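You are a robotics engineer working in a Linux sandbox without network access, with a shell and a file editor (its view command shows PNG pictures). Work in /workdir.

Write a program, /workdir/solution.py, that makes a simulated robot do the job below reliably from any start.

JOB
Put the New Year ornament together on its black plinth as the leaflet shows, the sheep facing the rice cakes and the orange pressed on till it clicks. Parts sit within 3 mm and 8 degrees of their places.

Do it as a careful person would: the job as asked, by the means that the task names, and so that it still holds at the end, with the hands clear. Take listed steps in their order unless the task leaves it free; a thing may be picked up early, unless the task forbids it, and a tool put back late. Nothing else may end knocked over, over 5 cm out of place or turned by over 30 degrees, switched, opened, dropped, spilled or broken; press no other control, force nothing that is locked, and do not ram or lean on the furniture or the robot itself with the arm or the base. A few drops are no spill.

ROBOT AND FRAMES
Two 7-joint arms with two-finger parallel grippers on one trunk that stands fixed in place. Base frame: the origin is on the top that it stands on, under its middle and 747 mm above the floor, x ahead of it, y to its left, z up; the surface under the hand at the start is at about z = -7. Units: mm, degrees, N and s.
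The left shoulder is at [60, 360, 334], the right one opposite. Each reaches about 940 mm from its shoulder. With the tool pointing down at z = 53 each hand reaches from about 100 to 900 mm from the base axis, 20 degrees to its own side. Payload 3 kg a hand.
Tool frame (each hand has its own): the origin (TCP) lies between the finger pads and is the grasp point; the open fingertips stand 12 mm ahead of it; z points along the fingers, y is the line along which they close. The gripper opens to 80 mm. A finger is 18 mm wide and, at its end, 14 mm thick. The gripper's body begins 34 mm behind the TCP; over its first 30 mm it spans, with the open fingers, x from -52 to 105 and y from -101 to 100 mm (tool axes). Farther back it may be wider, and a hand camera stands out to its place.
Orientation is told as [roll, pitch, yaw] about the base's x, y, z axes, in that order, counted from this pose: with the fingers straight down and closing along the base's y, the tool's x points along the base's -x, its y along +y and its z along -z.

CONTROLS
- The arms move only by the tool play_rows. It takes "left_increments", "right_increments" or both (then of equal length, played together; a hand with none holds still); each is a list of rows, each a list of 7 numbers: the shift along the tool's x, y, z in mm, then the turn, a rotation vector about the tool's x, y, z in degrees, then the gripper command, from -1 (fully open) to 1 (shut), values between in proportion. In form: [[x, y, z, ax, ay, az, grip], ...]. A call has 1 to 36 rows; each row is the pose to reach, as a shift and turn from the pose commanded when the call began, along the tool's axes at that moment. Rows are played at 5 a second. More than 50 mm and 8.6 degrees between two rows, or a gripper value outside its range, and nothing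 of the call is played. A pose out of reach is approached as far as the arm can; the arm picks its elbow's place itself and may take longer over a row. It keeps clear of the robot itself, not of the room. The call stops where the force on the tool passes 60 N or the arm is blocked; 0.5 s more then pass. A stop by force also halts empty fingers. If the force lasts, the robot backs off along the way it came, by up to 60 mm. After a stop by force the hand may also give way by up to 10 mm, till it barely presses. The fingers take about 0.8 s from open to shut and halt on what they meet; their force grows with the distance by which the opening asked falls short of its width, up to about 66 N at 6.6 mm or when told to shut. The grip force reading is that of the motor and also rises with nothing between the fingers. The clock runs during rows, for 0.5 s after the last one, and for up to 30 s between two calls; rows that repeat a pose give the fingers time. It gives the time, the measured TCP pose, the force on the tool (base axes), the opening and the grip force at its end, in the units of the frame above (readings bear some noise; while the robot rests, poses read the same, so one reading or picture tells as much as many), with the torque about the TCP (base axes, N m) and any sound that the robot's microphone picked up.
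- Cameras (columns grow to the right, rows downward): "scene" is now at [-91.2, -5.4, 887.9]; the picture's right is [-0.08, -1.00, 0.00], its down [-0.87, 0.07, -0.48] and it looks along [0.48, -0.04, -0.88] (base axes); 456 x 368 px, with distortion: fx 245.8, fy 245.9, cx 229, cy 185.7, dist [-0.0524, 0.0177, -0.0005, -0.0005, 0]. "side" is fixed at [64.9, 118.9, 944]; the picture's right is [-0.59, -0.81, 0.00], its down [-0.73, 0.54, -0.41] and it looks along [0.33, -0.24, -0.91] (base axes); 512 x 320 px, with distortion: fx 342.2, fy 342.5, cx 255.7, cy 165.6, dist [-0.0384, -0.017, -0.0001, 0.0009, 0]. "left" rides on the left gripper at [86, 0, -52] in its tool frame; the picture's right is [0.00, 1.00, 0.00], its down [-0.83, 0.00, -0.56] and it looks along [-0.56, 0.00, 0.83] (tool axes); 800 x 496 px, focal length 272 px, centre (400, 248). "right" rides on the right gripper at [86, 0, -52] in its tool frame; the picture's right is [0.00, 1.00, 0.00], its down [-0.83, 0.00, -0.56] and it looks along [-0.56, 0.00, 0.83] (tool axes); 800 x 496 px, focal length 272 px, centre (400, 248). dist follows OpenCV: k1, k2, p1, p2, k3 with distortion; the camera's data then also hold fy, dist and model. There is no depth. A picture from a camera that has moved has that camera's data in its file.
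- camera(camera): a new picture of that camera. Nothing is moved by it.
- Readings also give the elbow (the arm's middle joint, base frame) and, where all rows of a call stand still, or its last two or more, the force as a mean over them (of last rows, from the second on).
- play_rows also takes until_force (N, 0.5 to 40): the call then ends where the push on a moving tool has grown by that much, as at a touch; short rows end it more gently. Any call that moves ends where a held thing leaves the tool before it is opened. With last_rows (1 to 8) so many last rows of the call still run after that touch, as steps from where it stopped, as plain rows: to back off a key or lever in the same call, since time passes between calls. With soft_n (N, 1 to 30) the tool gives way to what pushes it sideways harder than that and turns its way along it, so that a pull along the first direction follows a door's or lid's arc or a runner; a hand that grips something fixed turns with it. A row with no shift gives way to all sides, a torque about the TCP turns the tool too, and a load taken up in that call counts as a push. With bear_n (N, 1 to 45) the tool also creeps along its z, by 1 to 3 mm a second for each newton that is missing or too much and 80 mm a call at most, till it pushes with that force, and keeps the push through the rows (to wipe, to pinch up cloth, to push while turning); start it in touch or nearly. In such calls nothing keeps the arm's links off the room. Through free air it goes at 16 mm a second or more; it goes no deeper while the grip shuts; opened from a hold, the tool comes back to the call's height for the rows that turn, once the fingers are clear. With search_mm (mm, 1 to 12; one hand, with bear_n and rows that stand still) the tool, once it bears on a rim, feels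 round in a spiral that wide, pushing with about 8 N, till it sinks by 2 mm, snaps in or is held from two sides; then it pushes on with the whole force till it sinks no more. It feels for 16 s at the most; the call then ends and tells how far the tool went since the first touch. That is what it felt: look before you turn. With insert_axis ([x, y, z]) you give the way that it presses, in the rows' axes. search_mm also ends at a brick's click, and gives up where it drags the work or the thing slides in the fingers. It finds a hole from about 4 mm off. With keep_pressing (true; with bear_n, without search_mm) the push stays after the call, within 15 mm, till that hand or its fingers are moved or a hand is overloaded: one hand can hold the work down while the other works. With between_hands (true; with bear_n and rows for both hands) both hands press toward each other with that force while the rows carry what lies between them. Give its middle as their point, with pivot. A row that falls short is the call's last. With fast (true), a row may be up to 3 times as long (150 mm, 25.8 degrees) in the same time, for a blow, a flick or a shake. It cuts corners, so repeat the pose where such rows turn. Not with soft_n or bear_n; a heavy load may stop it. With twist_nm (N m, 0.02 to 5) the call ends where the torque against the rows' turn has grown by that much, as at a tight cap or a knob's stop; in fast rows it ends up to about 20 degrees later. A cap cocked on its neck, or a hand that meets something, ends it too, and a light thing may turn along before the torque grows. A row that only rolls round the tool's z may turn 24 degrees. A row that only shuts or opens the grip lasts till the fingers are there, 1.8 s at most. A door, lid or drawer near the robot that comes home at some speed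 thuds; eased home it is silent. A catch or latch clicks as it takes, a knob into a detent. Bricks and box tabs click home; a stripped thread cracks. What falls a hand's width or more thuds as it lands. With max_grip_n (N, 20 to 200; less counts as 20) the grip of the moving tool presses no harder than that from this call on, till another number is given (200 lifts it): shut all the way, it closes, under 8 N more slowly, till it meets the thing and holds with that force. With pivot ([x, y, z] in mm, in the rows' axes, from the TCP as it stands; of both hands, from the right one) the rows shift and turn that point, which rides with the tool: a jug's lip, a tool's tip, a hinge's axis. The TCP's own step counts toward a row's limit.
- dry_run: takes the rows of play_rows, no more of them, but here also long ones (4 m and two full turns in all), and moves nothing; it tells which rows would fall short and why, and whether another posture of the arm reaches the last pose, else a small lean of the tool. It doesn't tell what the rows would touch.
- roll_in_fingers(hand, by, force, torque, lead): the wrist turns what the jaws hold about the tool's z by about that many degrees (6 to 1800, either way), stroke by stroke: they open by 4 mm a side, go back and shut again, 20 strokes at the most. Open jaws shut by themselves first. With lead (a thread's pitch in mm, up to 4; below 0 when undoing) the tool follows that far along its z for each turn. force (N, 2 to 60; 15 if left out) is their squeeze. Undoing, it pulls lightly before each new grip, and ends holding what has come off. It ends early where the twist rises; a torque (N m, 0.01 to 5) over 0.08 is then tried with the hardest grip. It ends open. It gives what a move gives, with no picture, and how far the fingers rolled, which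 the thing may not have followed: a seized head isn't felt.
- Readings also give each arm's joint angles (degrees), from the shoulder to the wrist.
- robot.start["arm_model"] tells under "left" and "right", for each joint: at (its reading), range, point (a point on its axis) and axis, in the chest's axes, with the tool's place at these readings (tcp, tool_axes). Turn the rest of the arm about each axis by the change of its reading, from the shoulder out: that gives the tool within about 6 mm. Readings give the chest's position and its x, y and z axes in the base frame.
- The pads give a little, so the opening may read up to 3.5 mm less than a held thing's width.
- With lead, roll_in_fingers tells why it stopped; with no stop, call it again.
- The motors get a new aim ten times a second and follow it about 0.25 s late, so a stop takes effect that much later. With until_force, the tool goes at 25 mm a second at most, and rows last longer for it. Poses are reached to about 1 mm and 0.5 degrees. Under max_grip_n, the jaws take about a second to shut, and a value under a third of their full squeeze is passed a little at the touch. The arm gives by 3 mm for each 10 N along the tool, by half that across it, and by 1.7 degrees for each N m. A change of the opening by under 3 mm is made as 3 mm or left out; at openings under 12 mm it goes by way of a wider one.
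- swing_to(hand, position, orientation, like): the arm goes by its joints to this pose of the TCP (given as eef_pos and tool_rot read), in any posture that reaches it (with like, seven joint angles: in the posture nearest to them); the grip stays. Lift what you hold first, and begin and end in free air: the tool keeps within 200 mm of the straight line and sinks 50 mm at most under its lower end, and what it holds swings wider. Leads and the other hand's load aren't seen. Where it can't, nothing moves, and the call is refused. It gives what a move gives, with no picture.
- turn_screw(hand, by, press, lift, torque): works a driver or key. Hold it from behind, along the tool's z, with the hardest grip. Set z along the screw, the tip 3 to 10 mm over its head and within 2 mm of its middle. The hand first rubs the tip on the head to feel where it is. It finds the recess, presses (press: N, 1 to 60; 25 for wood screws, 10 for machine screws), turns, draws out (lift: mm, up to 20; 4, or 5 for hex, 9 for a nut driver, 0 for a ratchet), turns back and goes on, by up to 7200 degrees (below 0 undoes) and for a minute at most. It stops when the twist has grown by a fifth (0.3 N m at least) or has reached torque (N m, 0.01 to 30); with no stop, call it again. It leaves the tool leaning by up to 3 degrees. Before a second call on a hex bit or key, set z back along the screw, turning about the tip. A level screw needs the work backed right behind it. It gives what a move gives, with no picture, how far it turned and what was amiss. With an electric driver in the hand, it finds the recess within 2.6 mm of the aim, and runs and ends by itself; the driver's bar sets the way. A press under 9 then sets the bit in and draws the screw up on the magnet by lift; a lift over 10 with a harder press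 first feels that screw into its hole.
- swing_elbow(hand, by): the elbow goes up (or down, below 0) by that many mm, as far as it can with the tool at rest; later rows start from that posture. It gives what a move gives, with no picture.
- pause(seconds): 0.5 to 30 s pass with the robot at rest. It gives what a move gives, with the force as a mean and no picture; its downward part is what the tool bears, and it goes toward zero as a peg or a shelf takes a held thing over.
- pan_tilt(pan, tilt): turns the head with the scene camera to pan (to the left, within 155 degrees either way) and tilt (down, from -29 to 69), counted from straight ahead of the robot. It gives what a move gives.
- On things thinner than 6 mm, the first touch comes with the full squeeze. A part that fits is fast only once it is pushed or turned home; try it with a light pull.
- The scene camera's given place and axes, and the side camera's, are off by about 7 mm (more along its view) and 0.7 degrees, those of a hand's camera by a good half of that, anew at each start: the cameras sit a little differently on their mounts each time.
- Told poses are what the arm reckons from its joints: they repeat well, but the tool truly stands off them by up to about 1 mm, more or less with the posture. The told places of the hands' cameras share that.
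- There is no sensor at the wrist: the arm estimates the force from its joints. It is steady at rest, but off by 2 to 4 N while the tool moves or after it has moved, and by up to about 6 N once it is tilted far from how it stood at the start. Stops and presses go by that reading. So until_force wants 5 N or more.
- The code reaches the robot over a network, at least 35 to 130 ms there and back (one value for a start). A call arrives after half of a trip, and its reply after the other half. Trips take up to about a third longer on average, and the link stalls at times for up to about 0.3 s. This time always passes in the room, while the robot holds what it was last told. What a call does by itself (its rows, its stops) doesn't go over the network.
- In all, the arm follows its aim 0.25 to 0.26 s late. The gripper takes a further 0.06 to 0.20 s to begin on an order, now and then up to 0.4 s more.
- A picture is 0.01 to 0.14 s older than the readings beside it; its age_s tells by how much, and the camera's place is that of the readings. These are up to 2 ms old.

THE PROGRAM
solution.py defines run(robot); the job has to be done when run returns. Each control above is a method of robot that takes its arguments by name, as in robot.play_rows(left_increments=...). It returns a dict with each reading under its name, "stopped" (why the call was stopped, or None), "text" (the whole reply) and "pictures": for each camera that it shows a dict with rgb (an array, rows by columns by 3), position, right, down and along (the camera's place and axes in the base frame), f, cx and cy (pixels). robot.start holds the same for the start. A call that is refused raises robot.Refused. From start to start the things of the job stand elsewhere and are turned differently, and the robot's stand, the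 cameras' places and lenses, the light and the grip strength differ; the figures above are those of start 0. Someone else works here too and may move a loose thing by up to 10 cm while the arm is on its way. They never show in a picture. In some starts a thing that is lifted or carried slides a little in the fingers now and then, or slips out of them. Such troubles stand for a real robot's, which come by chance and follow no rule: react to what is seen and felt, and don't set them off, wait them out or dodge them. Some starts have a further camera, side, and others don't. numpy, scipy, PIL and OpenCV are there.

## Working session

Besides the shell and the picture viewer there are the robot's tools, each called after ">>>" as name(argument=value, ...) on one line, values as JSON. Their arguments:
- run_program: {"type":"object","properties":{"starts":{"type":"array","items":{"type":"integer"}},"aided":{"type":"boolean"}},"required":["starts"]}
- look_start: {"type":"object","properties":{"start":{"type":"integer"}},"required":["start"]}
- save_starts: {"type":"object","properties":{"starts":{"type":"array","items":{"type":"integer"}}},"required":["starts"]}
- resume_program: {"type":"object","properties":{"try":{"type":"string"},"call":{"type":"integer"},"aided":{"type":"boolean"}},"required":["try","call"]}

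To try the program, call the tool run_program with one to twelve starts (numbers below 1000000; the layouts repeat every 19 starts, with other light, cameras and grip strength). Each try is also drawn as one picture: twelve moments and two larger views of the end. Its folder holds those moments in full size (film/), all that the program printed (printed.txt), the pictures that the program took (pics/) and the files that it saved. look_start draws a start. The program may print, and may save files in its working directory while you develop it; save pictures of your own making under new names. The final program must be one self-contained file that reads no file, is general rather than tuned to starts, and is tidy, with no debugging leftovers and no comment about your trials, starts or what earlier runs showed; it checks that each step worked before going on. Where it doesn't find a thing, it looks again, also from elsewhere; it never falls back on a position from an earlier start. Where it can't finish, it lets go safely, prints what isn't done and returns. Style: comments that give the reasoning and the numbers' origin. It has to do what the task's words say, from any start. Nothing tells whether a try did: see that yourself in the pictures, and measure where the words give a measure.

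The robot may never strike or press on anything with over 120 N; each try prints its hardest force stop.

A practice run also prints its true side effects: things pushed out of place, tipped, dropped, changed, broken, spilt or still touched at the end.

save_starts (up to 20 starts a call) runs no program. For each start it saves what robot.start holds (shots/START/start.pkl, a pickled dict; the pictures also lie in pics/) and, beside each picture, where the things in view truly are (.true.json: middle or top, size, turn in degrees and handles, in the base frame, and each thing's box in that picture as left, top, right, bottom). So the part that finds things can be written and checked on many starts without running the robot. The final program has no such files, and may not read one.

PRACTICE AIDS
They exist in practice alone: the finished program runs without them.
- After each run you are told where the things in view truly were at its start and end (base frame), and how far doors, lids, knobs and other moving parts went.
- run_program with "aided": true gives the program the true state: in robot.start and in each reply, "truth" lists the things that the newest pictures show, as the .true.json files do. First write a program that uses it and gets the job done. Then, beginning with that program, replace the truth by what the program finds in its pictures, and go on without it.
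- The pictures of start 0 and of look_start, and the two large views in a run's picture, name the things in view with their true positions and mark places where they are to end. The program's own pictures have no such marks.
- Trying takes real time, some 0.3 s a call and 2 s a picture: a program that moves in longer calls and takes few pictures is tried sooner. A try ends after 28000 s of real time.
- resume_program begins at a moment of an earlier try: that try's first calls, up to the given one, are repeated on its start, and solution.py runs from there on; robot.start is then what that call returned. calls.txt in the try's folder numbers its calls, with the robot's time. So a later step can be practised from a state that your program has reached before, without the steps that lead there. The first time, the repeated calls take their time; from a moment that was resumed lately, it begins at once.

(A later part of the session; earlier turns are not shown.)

```bash
cd /workdir && wc -l src/*.py dev/*.py && cat src/10_geometry.py src/20_kit.py
```

```text
   167 src/10_geometry.py
    86 src/20_kit.py
   217 src/30_arm.py
   274 src/40_vision.py
   119 src/45_scene.py
   169 src/50_plan.py
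   279 src/60_job.py
   115 dev/boot.py
    67 dev/collect.py
    14 dev/crops.py
     7 dev/data.py
    22 dev/g1.py
     8 dev/g2.py
    29 dev/k1.py
    78 dev/lib.py
    36 dev/lib0.py
    59 dev/m_parts.py
    37 dev/m_plinth.py
     8 dev/mont.py
    15 dev/rect.py
    22 dev/sets.py
    14 dev/show.py
    79 dev/trace.py
    19 dev/x_dry.py
  1940 total
import collections
import functools
import heapq
import itertools

import cv2
import numpy as np
from scipy.spatial import ConvexHull, cKDTree
from scipy.spatial.transform import Rotation


# ---------------------------------------------------------------- geometry
# A pose is a 4 x 4 matrix; lengths are in mm and angles in degrees.

def frame(shift=(0, 0, 0), turn=(0, 0, 0)):
    """The pose with this origin and this rotation vector."""
    pose = np.eye(4)
    pose[:3, :3] = Rotation.from_rotvec(turn, degrees=True).as_matrix()
    pose[:3, 3] = shift
    return pose


def spin(angle):
    return frame(turn=(0, 0, angle))


def raised(pose, height):
    return frame((0, 0, height)) @ pose


def backed(pose, way):
    """A tool's pose drawn back along its fingers."""
    return pose @ frame((0, 0, -way))


def carry(pose, points):
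    return np.asarray(points, float) @ pose[:3, :3].T + pose[:3, 3]


def turn_of(pose):
    return Rotation.from_matrix(pose[:3, :3]).as_rotvec(degrees=True)


def heading(pose):
    return np.degrees(np.arctan2(pose[1, 0], pose[0, 0]))


def angle_between(a, b):
    return np.degrees(np.arctan2(np.linalg.norm(np.cross(a, b)), np.dot(a, b)))


def turn_between(a, b):
    """The shortest rotation vector that takes direction a to direction b."""
    axis = np.cross(a, b)
    return axis / max(norm(axis), 1e-9) * angle_between(a, b)


def wrap(angle):
    return (angle + 180) % 360 - 180


inv, norm = np.linalg.inv, np.linalg.norm
UP = np.array([0., 0., 1.])
DOWN = np.diag([-1., 1., -1., 1.])  # the tool's axes at roll = pitch = yaw = 0


def box(x, y, z):
    """Corners of a box; each side is a (from, to) pair, or one number for that much either way."""
    return np.array(list(itertools.product(*[(-a, a) if np.isscalar(a) else a for a in (x, y, z)])), float)


def lathe(profile, at=(0, 0), sides=24):
    """Points of the solid that a list of (radius, height) sweeps round an upright axis."""
    a = np.arange(sides) * 2 * np.pi / sides
    return np.vstack([np.c_[at[0] + r * np.cos(a), at[1] + r * np.sin(a), np.full(sides, z)] for r, z in profile])


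def lump(centre, radii, power):
    """Points of a rounded box: a ball at power 1, boxier towards 0."""
    ball = lathe([(np.cos(a), np.sin(a)) for a in np.radians([-75, -45, -15, 15, 45, 75])], sides=12)
    ball = carry(spin(15), ball)
    return centre + radii * np.sign(ball) * np.abs(ball) ** power


def walls(at, inner, thick, z):
    """The four walls round a rectangular opening with these half sizes."""
    (a, b), shift = inner, (*at, 0)
    return [p + shift for s in (-1, 1) for p in (box(a + thick, (s * b, s * (b + thick)), z),
                                                 box((s * a, s * (a + thick)), b, z))]


def ring(at, inner, outer, z, sides=24):
    points = lathe([(r, h) for r in (inner, outer) for h in z], at, sides).reshape(4, sides, 3)
    return [points[:, [k - 1, k]].reshape(-1, 3) for k in range(sides)]


# The range of each paint in three measures that light and camera change little: the logarithms of
# red / green, of green / blue, and of the brightness against the picture's white.
PAINTS = {'any': ((-9, 0.15, 9), (-9, 0.25, 9), (-9, -0.5, 9)),  # least, typical, most; typical is a table top
          'red': ((0.55, 1.0, 9), (-9, 0.15, 0.55), (-9, -0.7, 9)),
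          'orange': ((0.33, 0.5, 0.85), (0.48, 0.9, 9), (-1.0, -0.2, 9)),
          'gold': ((0.03, 0.2, 0.33), (0.45, 0.7, 9), (-0.9, -0.25, 9)),
          'green': ((-9, -0.2, -0.09), (0.3, 0.7, 9), (-9, -0.7, 9)),
          'pine': ((-9, -0.15, -0.05), (0.1, 0.35, 9), (-9, -0.95, -0.3)),
          'cream': ((-0.12, 0.02, 0.15), (0.12, 0.25, 0.45), (-0.25, 0.15, 9)),
          'white': ((-0.15, 0, 0.1), (-0.15, 0.04, 0.17), (-0.05, 0.15, 9)),
          'paper': ((-0.15, 0, 0.1), (-0.15, 0.04, 0.14), (-0.6, 0, 9)),
          'black': ((-0.05, 0.1, 0.22), (-0.1, 0.08, 0.3), (-9, -1.15, -0.75)),
          'dark': ((-9, 0.1, 9), (-9, 0.2, 9), (-9, -1.2, -0.6)),
          'wood': ((0.04, 0.15, 0.3), (0.13, 0.3, 0.65), (-1.2, -0.3, 0.35)),
          'grey': ((0, 0.08, 0.16), (0.08, 0.18, 0.32), (-1.1, -0.4, 0.1))}


class Shape:
    """A solid made of painted convex pieces; it serves both for seeing and for keeping clear."""

    def __init__(self, pieces, scale=1.0):
        self.paints = np.array([list(PAINTS).index(paint) for paint, _ in pieces])
        self.pieces = [np.asarray(points, float) * scale for _, points in pieces]
        planes, edges, triangles = [], [], []
        for k, points in enumerate(self.pieces):
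            hull = ConvexHull(points)
            faces = hull.equations
            planes.append(faces[np.unique(faces.round(4), axis=0, return_index=True)[1]])
            triangles.append(points[hull.simplices])
            for corner in range(3):
                other = hull.neighbors[:, corner]
                real = (other > np.arange(len(faces))) & ((faces[:, :3] * faces[other, :3]).sum(1) < 1 - 1e-6)
                ends = points[np.delete(hull.simplices[real], corner, 1)].reshape(-1, 6)
                edges.append(np.c_[ends, faces[real], faces[other[real]], np.full(len(ends), k)])
        self.first = np.cumsum([0] + [len(p) for p in planes[:-1]])
        self.planes = np.vstack(planes).astype(np.float32)
        self.edges = np.vstack(edges)  # two ends, the two planes that meet there, the piece
        self.triangles = np.vstack(triangles)
        self.corners = np.unique(self.triangles.reshape(-1, 3), axis=0)
        self.middle = (self.corners.min(0) + self.corners.max(0)) / 2
        self.radius = norm(self.corners - self.middle, axis=1).max()

    def distance(self, points):
        """Signed distance of points from the solid (a little too small off its corners)."""
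        heights = points.astype(np.float32) @ self.planes[:, :3].T + self.planes[:, 3]
        return np.maximum.reduceat(heights, self.first, axis=1).min(1)

    def cast(self, origin, rays):
        """For each ray, how many of its lengths away it meets the solid (or inf), the piece and the face."""
        slope = rays.astype(np.float32) @ self.planes[:, :3].T
        slope[slope == 0] = 1e-9
        reach = -(self.planes[:, :3] @ origin.astype(np.float32) + self.planes[:, 3]) / slope
        inward = np.where(slope < 0, reach, 0)
        enter = np.maximum.reduceat(inward, self.first, axis=1)
        leave = np.minimum.reduceat(np.where(slope > 0, reach, np.inf), self.first, axis=1)
        enter[(enter >= leave) | (enter <= 0)] = np.inf
        nearest = enter.min(1)
        return nearest, enter.argmin(1), (inward == nearest[:, None]).argmax(1)

    def cloud(self):
        """Points all over the surface, the closer together the smaller the thing."""
        points, spacing = [], np.clip(self.radius / 30, 1.2, 12)
        for a, b, c in self.triangles:
            n = int(max(norm(a - b), norm(b - c), norm(c - a)) / spacing * 1.5) + 1
            i, j = np.triu_indices(n + 1)
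            points.append(a + np.outer(i / n, b - a) + np.outer(1 - j / n, c - a))
        points = np.vstack(points)
        return points[np.unique(np.round(points / spacing), axis=0, return_index=True)[1]]




# ---------------------------------------------------------------- the kit
# Sizes are those of the kit at full size, measured in pictures from many sides; all its parts share one
# scale, which is measured at each start. A model stands on z = 0 with its front to -y, as in the leaflet.

def cane(x, y, height):
    """A bamboo cane and its slanted cut, which faces the front."""
    stem, cut = lathe([(5.2, 30), (5.2, height)], (x, y), 12), lathe([(4.2, height - 1), (4.2, height + 0.1)], (x, y), 12)
    for points in stem[12:], cut:
        points[:, 2] += 1.28 * (points[:, 1] - y)
    return [('green', stem), ('cream', cut)]


def cake(radius, height):
    profile = [(radius - 4, 0), (radius, 5), (radius, height - 8), (radius - 3.5, height - 2.6), (radius * 0.44, height)]
    return [('white', lathe(profile, sides=32)), ('dark', lathe([(4.2, -0.05), (4.2, height + 0.05)], sides=16))]


def disc(profile, at):
    """A lathed piece whose axis runs from front to back."""
    return lathe(profile, sides=16)[:, [0, 2, 1]] + at


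def painted(paint, pieces):
    return [(paint, piece) for piece in pieces]


SLAB, STAND, PEG = 20, 52, 104  # heights of the plinth's top, of its offering stand and of the peg
FLOOR = 6  # and of a tray's floor
MODELS = {
    'plinth': [('black', box(108.7, 64, (0, SLAB))),
               *painted('red', walls((0, 54), (50.3, 3.3), 4.15, (SLAB, 31.8))),
               *painted('red', ring((-83, 26), 16.25, 19.75, (SLAB, 29)) + ring((83, 26), 16.25, 19.75, (SLAB, 29))),
               *painted('red', walls((-78, -40), (14.2, 3.3), 4.15, (SLAB, 31.8))),
               *painted('red', walls((78, -40), (16.3, 11.3), 3.15, (SLAB, 26.8))),
               *[(paint, box(half, (-12 - half, -12 + half), z)) for paint, half, z in (
                   ('wood', 24, (SLAB, 48.4)), ('wood', 39.2, (48.4, STAND - 0.1)), ('red', 35.85, (50, STAND)),
                   ('white', 31.1, (50, STAND + 0.1)))],
               ('wood', lathe([(3.95, STAND), (3.95, PEG - 1.5), (2.9, PEG)], (0, -12), 16))],
    'screen': [('black', box(50, 3, (0, 115))), ('gold', box(47.2, 3.05, (3, 112))),
               ('red', disc([(16.2, -3.1), (16.2, 3.1)], (0, 0, 90.5)))],
    'bamboo': [('wood', lathe([(16, 0), (16, 34)])), ('pine', lathe([(15.2, 34), (15.6, 36), (9, 41)])),
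               *[('dark', lathe([(16.2, z - 0.6), (16.2, z + 0.6)])) for z in (14.5, 26.5)],
               *cane(0, 6, 73.8), *cane(-5.2, -3, 59.9), *cane(5.2, -3, 59.9)],
    'large cake': cake(28, 23),
    'small cake': cake(22, 19),
    'orange': [('orange', lathe([(10, 0), (15, 6), (15, 16.2), (7.7, 24)])),
               ('pine', lathe([(3, 23), (3, 24.1)], sides=12))],
    'sign': [('wood', box(14, 3, (0, 64)))],
    'sheep': [('black', box(15.7, 10.7, (0, 8))), ('white', lump((1.2, 0, 20.7), (16.7, 11.3, 11.1), 0.49)),
              ('wood', lump((-16.4, 0, 31.8), (8.2, 7.2, 7.9), 0.6)), ('red', lump((1.3, 0, 25.1), (3.7, 10.6, 6.9), 0.13)),
              *[('gold', disc([(4.2, -1.5), (5.2, 0), (4.2, 1.5)], (-12, y, 35.2))) for y in (-8.5, 8.5)]],
    'tray': painted('grey', [box(86, 96, (0, FLOOR)), *walls((0, 0), (86, 96), 4, (0, 11))]),
    # The leaflet is an A3 sheet on an easel, of the same size with any kit.
    'leaflet': [('paper', np.array([[x, y, z] for x in (-210, 210) for y, z in ((-96, 5), (-94, 5), (52, 263), (54, 263))]))],
    'easel': [('paper', np.array([[x, y, z] for x in (-210, 210) for y, z in ((-98, 0), (-98, 7), (50, 266), (56, 266), (96, 0))]))]}
RACKS = {'screen': (20, 65, FLOOR), 'sign': (40, 50, FLOOR)}  # where on their trays these two stand
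for part, half in ('screen', 51), ('sign', 15):
    MODELS[part + ' tray'] = MODELS['tray'] + painted('grey', walls(RACKS[part][:2], (half, 3.8), 4.3, (FLOOR, 24)))

# The ways that a loose part can lie, as rotation vectors; the first is upright.
ON_SIDE = [(0, 90, 0), (0, -90, 0), (90, 0, 0), (-90, 0, 0)]
RESTS = {'screen': [(0, 0, 0), (90, 0, 0)], 'sign': [(0, 0, 0), (90, 0, 0)],
         'large cake': [(0, tilt, 0) for tilt in (0, 90, 180)], 'small cake': [(0, tilt, 0) for tilt in (0, 90, 180)],
         'orange': [(0, tilt, 0) for tilt in (0, 50, 90, 137, 180)],  # the flats of its profile
         'bamboo': [(0, 0, 0), *ON_SIDE],
         'sheep': [(0, 0, 0), *ON_SIDE, (0, 165, 0)]}
ROUND = ('large cake', 'small cake', 'orange')

# The leaflet's steps: the part, its seat on the plinth, and how far over the seat its socket or the peg begins.
Step = collections.namedtuple('Step', 'name seat depth')
STEPS = [Step('screen', (0, 54, SLAB), 12), Step('bamboo', (-83, 26, SLAB), 9), Step('bamboo', (83, 26, SLAB), 9),
         Step('large cake', (0, -12, STAND), PEG - STAND), Step('small cake', (0, -12, 75), PEG - 75),
         Step('orange', (0, -12, 94), PEG - 94), Step('sign', (-78, -40, SLAB), 12), Step('sheep', (78, -40, SLAB), 7)]

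# Where a part may be pinched: a point between the pads, the yaws of the hand (0 closes from front to back),
# how far the line of closing may slope, and a cost for a hold that is less sure.
PINCHES = {'screen': [((0, 0, 106), [0], [0], 0)],
           'sign': [((0, 0, 55), [0], [0], 0), ((0, 0, 55), [90], [0], 0.5)],
           'bamboo': [((0, 0, 52), [0, 60, 120], [0], 0), ((0, 0, 52), [30, 90, 150], [0], 0.3),
                      ((0, 0, 24), range(0, 180, 30), [0], 0.1)],
           'large cake': [((0, 0, 12), [0], [0], 0)], 'small cake': [((0, 0, 9), [0], [0], 0)],
           'orange': [((0, 0, 12), [0], [0], 0)],
           'sheep': [((2, 0, 22), [0], [0, -6, 6, -12, 12], 0), ((8, 0, 26), [0], [0, -6, 6, -12, 12], 0.3),
                     ((0, 0, 27), [90], [0], 0.5)]}
```

```bash
cd /workdir && cat src/30_arm.py
```

```text
# ---------------------------------------------------------------- the arms

SIDE = {'left': 1, 'right': -1}
OPEN = 80.0
ROW_MM, ROW_DEGREES = 40.0, 8.0  # a little under the limits of play_rows

# The hand in the tool frame, from the robot's description and from pictures taken by the other hand.
HAND = Shape([
    ('white', np.vstack([box(19, 100, (-34, -35)), box(23, 104, (-45, -46)), box(32, 104, (-95, -128))])),
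    ('black', box((-53, -25), 17, (-84, -43))),  # the small box opposite the camera
    ('black', np.array([[x, y, z] for x, z in ((73, -62), (96, -46), (116, -70), (95, -88), (30, -102), (30, -86))
                        for y in (-15, 15)])),  # the camera on its stalk
    ('white', lathe([(46, -105), (46, -200)], sides=12)),  # the last link
    ('white', box(28, (0, 92), (-160, -112)))])  # and the buttons on it
CAMERA, SIGHT = np.array([86., 0, -52]), np.array([-0.56, 0, 0.83])  # where its camera sits and looks
# One finger, with its pad's face at y = 0.
FINGER = Shape([('black', box(9, (0, 14), (-7, 12))),
                ('white', np.vstack([box(9.5, (5, 14.5), (-6, -7)), box(11, (4, 26.5), (-22, -35))]))])
# The arms' bases with their plates, and the head's pole, as seen in the pictures.
TRUNK = Shape([('white', lathe([(92, 0), (75, 420)], (60, y), 12)) for y in (360, -360)]
              + [('dark', box((-60, 162), (y - 97, y + 97), (-5, 8))) for y in (360, -360)]
              + [('dark', lathe([(60, 0), (40, 600)], (-20, 0), 12))])


def finger_frames(gap):
    return [spin(a) @ frame((0, gap / 2, 0)) for a in (0, 180)]


def tool_pose(position, yaw=0.0, lean=(0, 0, 0)):
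    """The tool pointing down, turned by yaw and then leant by a level rotation vector."""
    return frame(position, lean) @ spin(yaw) @ DOWN


def unfold(pose):
    """The inverse of tool_pose, as one vector: position, yaw, lean."""
    lean = turn_between(-UP, pose[:3, 2])
    return np.r_[pose[:3, 3], heading(frame(turn=-lean) @ pose @ DOWN), lean]


def line(start, goal, extra_turn=0, step=ROW_MM, bow=0.0):
    """Poses from start to goal, a row apart. Lean and yaw change apart, so the hand never leans more
    than at one of the ends; extra_turn (+-360) takes the yaw the long way round, and bow bends the
    middle of the way forward."""
    a = unfold(start)
    change = unfold(goal) - a
    change[3] = wrap(change[3]) + extra_turn
    rows = int(max((norm(change[:3]) + 3 * bow) / step, (abs(change[3]) + norm(change[4:])) / ROW_DEGREES)) + 1
    shares = np.arange(1, rows + 1) / rows
    steps = a + np.outer(shares, change)
    steps[:, 0] += bow * np.sin(np.pi * shares)
    poses = np.tile(np.eye(4), (rows, 1, 1))
    turns = Rotation.from_rotvec(steps[:, 4:], degrees=True) * Rotation.from_euler('z', steps[:, 3], degrees=True)
    poses[:, :3, :3], poses[:, :3, 3] = turns.as_matrix() @ DOWN[:3, :3], steps[:, :3]
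    return list(poses)


class Kinematics:
    """One arm's joints, from robot.start['arm_model']."""

    def __init__(self, start, side):
        model, chest = start['arm_model'][side], np.eye(4)
        chest[:3, :3], chest[:3, 3] = np.transpose(start['chest axes']), start['chest position']
        self.rest, self.limits = np.array(model['at']), np.array(model['range']).T
        self.points = carry(chest, model['point'])
        self.axes = np.array(model['axis']) @ chest[:3, :3].T
        self.axes /= norm(self.axes, axis=1)[:, None]
        self.cross = np.cross(np.eye(3), self.axes[:, None])
        tool = frame(model['tcp'])
        tool[:3, :3] = Rotation.from_matrix(np.transpose(model['tool_axes'])).as_matrix()
        self.tool = chest @ tool

    def forward(self, joints):
        """The tool's pose, and a point on each joint's axis and its direction."""
        a = np.radians(joints - self.rest)[:, None, None]
        moves = np.tile(np.eye(4), (7, 1, 1))
        moves[:, :3, :3] += np.sin(a) * self.cross + (1 - np.cos(a)) * self.cross @ self.cross
        moves[:, :3, 3] = self.points - np.einsum('kij,kj->ki', moves[:, :3, :3], self.points)
        for k in range(1, 7):
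            moves[k] = moves[k - 1] @ moves[k]
        points = np.einsum('kij,kj->ki', moves[:, :3, :3], self.points) + moves[:, :3, 3]
        return moves[6] @ self.tool, points, np.einsum('kij,kj->ki', moves[:, :3, :3], self.axes)

    def follow(self, joints, poses, margin=3.0):
        """The joint angles along a path, or None where they near a limit or the wrist would flip.
        Like the robot's own controller it takes the smallest joint step each time."""
        track, joints = [], np.array(joints, float)
        low = np.minimum(self.limits[0] + margin, joints - 0.5)
        high = np.maximum(self.limits[1] - margin, joints + 0.5)
        for goal in poses:
            before = joints.copy()
            for _ in range(3):
                pose, points, axes = self.forward(joints)
                miss = goal[:3, :3] @ pose[:3, :3].T
                error = np.r_[(goal[:3, 3] - pose[:3, 3]) / 1000, (miss - miss.T)[[2, 0, 1], [1, 2, 0]] / 2]
                if norm(error) < 1e-3:
                    break
                jacobian = np.vstack([np.cross(axes, pose[:3, 3] - points).T / 1000, axes.T])
                joints = joints + np.degrees(jacobian.T @ np.linalg.solve(jacobian @ jacobian.T + 1e-6 * np.eye(6), error))
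            if np.abs(joints - before).max() > 24 or (joints < low).any() or (joints > high).any():
                return None
            track.append(joints)
        return track

    def balls(self, joints):
        """Centres and radii of balls that cover the links from the elbow to the wrist."""
        tool, points, axes = self.forward(joints)
        elbow, wrist, across = points[3], points[5], axes[5]
        along = axes[4] * np.sign(axes[4] @ (wrist - elbow))
        motor = points[6] - 115 * tool[:3, 2]
        centres = [elbow, wrist - 300 * along, wrist - 210 * along, wrist, motor]
        centres += [wrist - back * along + side * across for back in (0, 70, 140) for side in (-78, 78)]
        return np.array(centres), np.array([115, 70, 70, 62, 62, 55, 55, 42, 42, 42, 42])


class Room:
    """What the arm has to keep clear of: the table's plane and points on everything else."""

    def __init__(self, table, clouds):
        self.table, self.points = table, np.vstack([TRUNK.cloud, *clouds])
        self.tree, self.things = cKDTree(self.points), cKDTree(self.points[len(TRUNK.cloud):])

    def hand_clearance(self, pose, gap):
        """Distances of the hand's body and of its fingers from the room."""
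        local = carry(inv(pose), self.points[self.tree.query_ball_point(carry(pose, (0, 0, -80)), 175)])
        local = local[(np.abs(local - (30, 0, -95)) < (115, 135, 135)).all(1)]
        body = carry(pose, HAND.corners)[:, 2].min() - self.table
        if len(local):
            body = min(body, HAND.distance(local).min())
        fingers = np.inf
        near = local[(np.abs(local - (0, 0, -10)) < (30, 85, 45)).all(1)]
        for finger in finger_frames(gap):
            fingers = min(fingers, carry(pose @ finger, FINGER.corners)[:, 2].min() - self.table)
            if len(near):
                fingers = min(fingers, FINGER.distance(carry(inv(finger), near)).min())
        return body, fingers

    def part_clearance(self, pose, shape):
        near = self.points[self.tree.query_ball_point(carry(pose, shape.middle), shape.radius + 25)]
        return shape.distance(carry(inv(pose), near)).min(initial=carry(pose, shape.corners)[:, 2].min() - self.table)

    def arm_clearance(self, centres, radii):
        """The balls are roomy and the robot guards itself, so they may reach 30 mm into its trunk."""
        things = np.minimum(self.things.query(centres, distance_upper_bound=200)[0], centres[:, 2] - self.table)
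        return (np.minimum(things, TRUNK.distance(centres) + 30) - radii).min()


class Trouble(Exception):
    """A step didn't go as meant; it is tried again from how things are then."""


class Arm:
    """One arm and its hand: where they are, and the calls that move them."""

    def __init__(self, robot, side):
        self.robot, self.side, self.model = robot, side, Kinematics(robot.start, side)
        self.shoulder = self.model.points[1]
        self.opening = OPEN
        self.held = None  # a Thing, with its pose in the tool's frame
        self.mount_error = np.eye(4)  # how its camera truly sits, counted from its told pose
        self.note(robot.start)

    def note(self, reply):
        self.reply = reply
        self.pose = frame(reply[self.side + '_eef_pos'])
        self.pose[:3, :3] = Rotation.from_euler('xyz', reply[self.side + '_tool_rot'], degrees=True).as_matrix()
        self.pose = self.pose @ DOWN
        self.joints = np.array(reply[self.side + '_joint angles'])
        self.gap = reply[self.side + '_finger_gap']

    def rows(self, poses):
        """Rows count from the measured pose, so that each call makes up for what the last fell short."""
        steps = [inv(self.pose) @ pose for pose in poses]
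        grip = 1 - 2 * self.opening / OPEN
        return {self.side + '_increments': [[*map(float, step[:3, 3]), *map(float, turn_of(step)), grip] for step in steps]}

    def play(self, poses, **options):
        """One call; returns why it stopped early, or None."""
        self.note(self.robot.play_rows(**self.rows(poses), **options))
        return self.reply['stopped']

    def travel(self, *legs):
        """Go through free air, halting after each leg so that no corner is cut."""
        for leg in legs:
            for k in range(0, len(leg), 20):  # 20 rows turn by less than half a turn
                stopped = self.play(leg[k:k + 20])
                miss = inv(self.pose) @ leg[k:k + 20][-1]
                if stopped or norm(miss[:3, 3]) > 8 or norm(turn_of(miss)) > 4:
                    raise Trouble(f'the {self.side} arm did not get through ({stopped or "out of reach"})')

    def move(self, goal, step=ROW_MM):
        self.travel(line(self.pose, goal, step=step))

    def feel(self, goal, force=8.0):
        """Go straight to the goal, or till the hand meets something; returns how far it fell short."""
        self.play(line(self.pose, goal, step=4)[:36], until_force=force)
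        return norm(goal[:3, 3] - self.pose[:3, 3])

    def grip(self, opening, **options):
        self.opening = opening
        self.play([self.pose] * 2, **options)

    def look(self):
        return View(self.robot.camera(camera=self.side)['pictures'][self.side], self)

    def posture(self, bearing, yaw=0.0, elbow=0.0):
        """Joints that hold the hand about 400 mm up, well over the leaflet, pointing down with this yaw
        and at this bearing from the shoulder."""
        mirror = -SIDE[self.side]
        return np.array([mirror * (bearing - elbow * 0.8), -30, mirror * elbow, 137, 0, 73, mirror * (bearing - yaw)], float)

    def swing(self, joints):
        pose = self.model.forward(joints)[0]
        angles = Rotation.from_matrix((pose @ DOWN)[:3, :3]).as_euler('xyz', degrees=True)
        self.note(self.robot.swing_to(hand=self.side, position=pose[:3, 3].tolist(), orientation=angles.tolist(),
                                      like=joints.tolist()))
```

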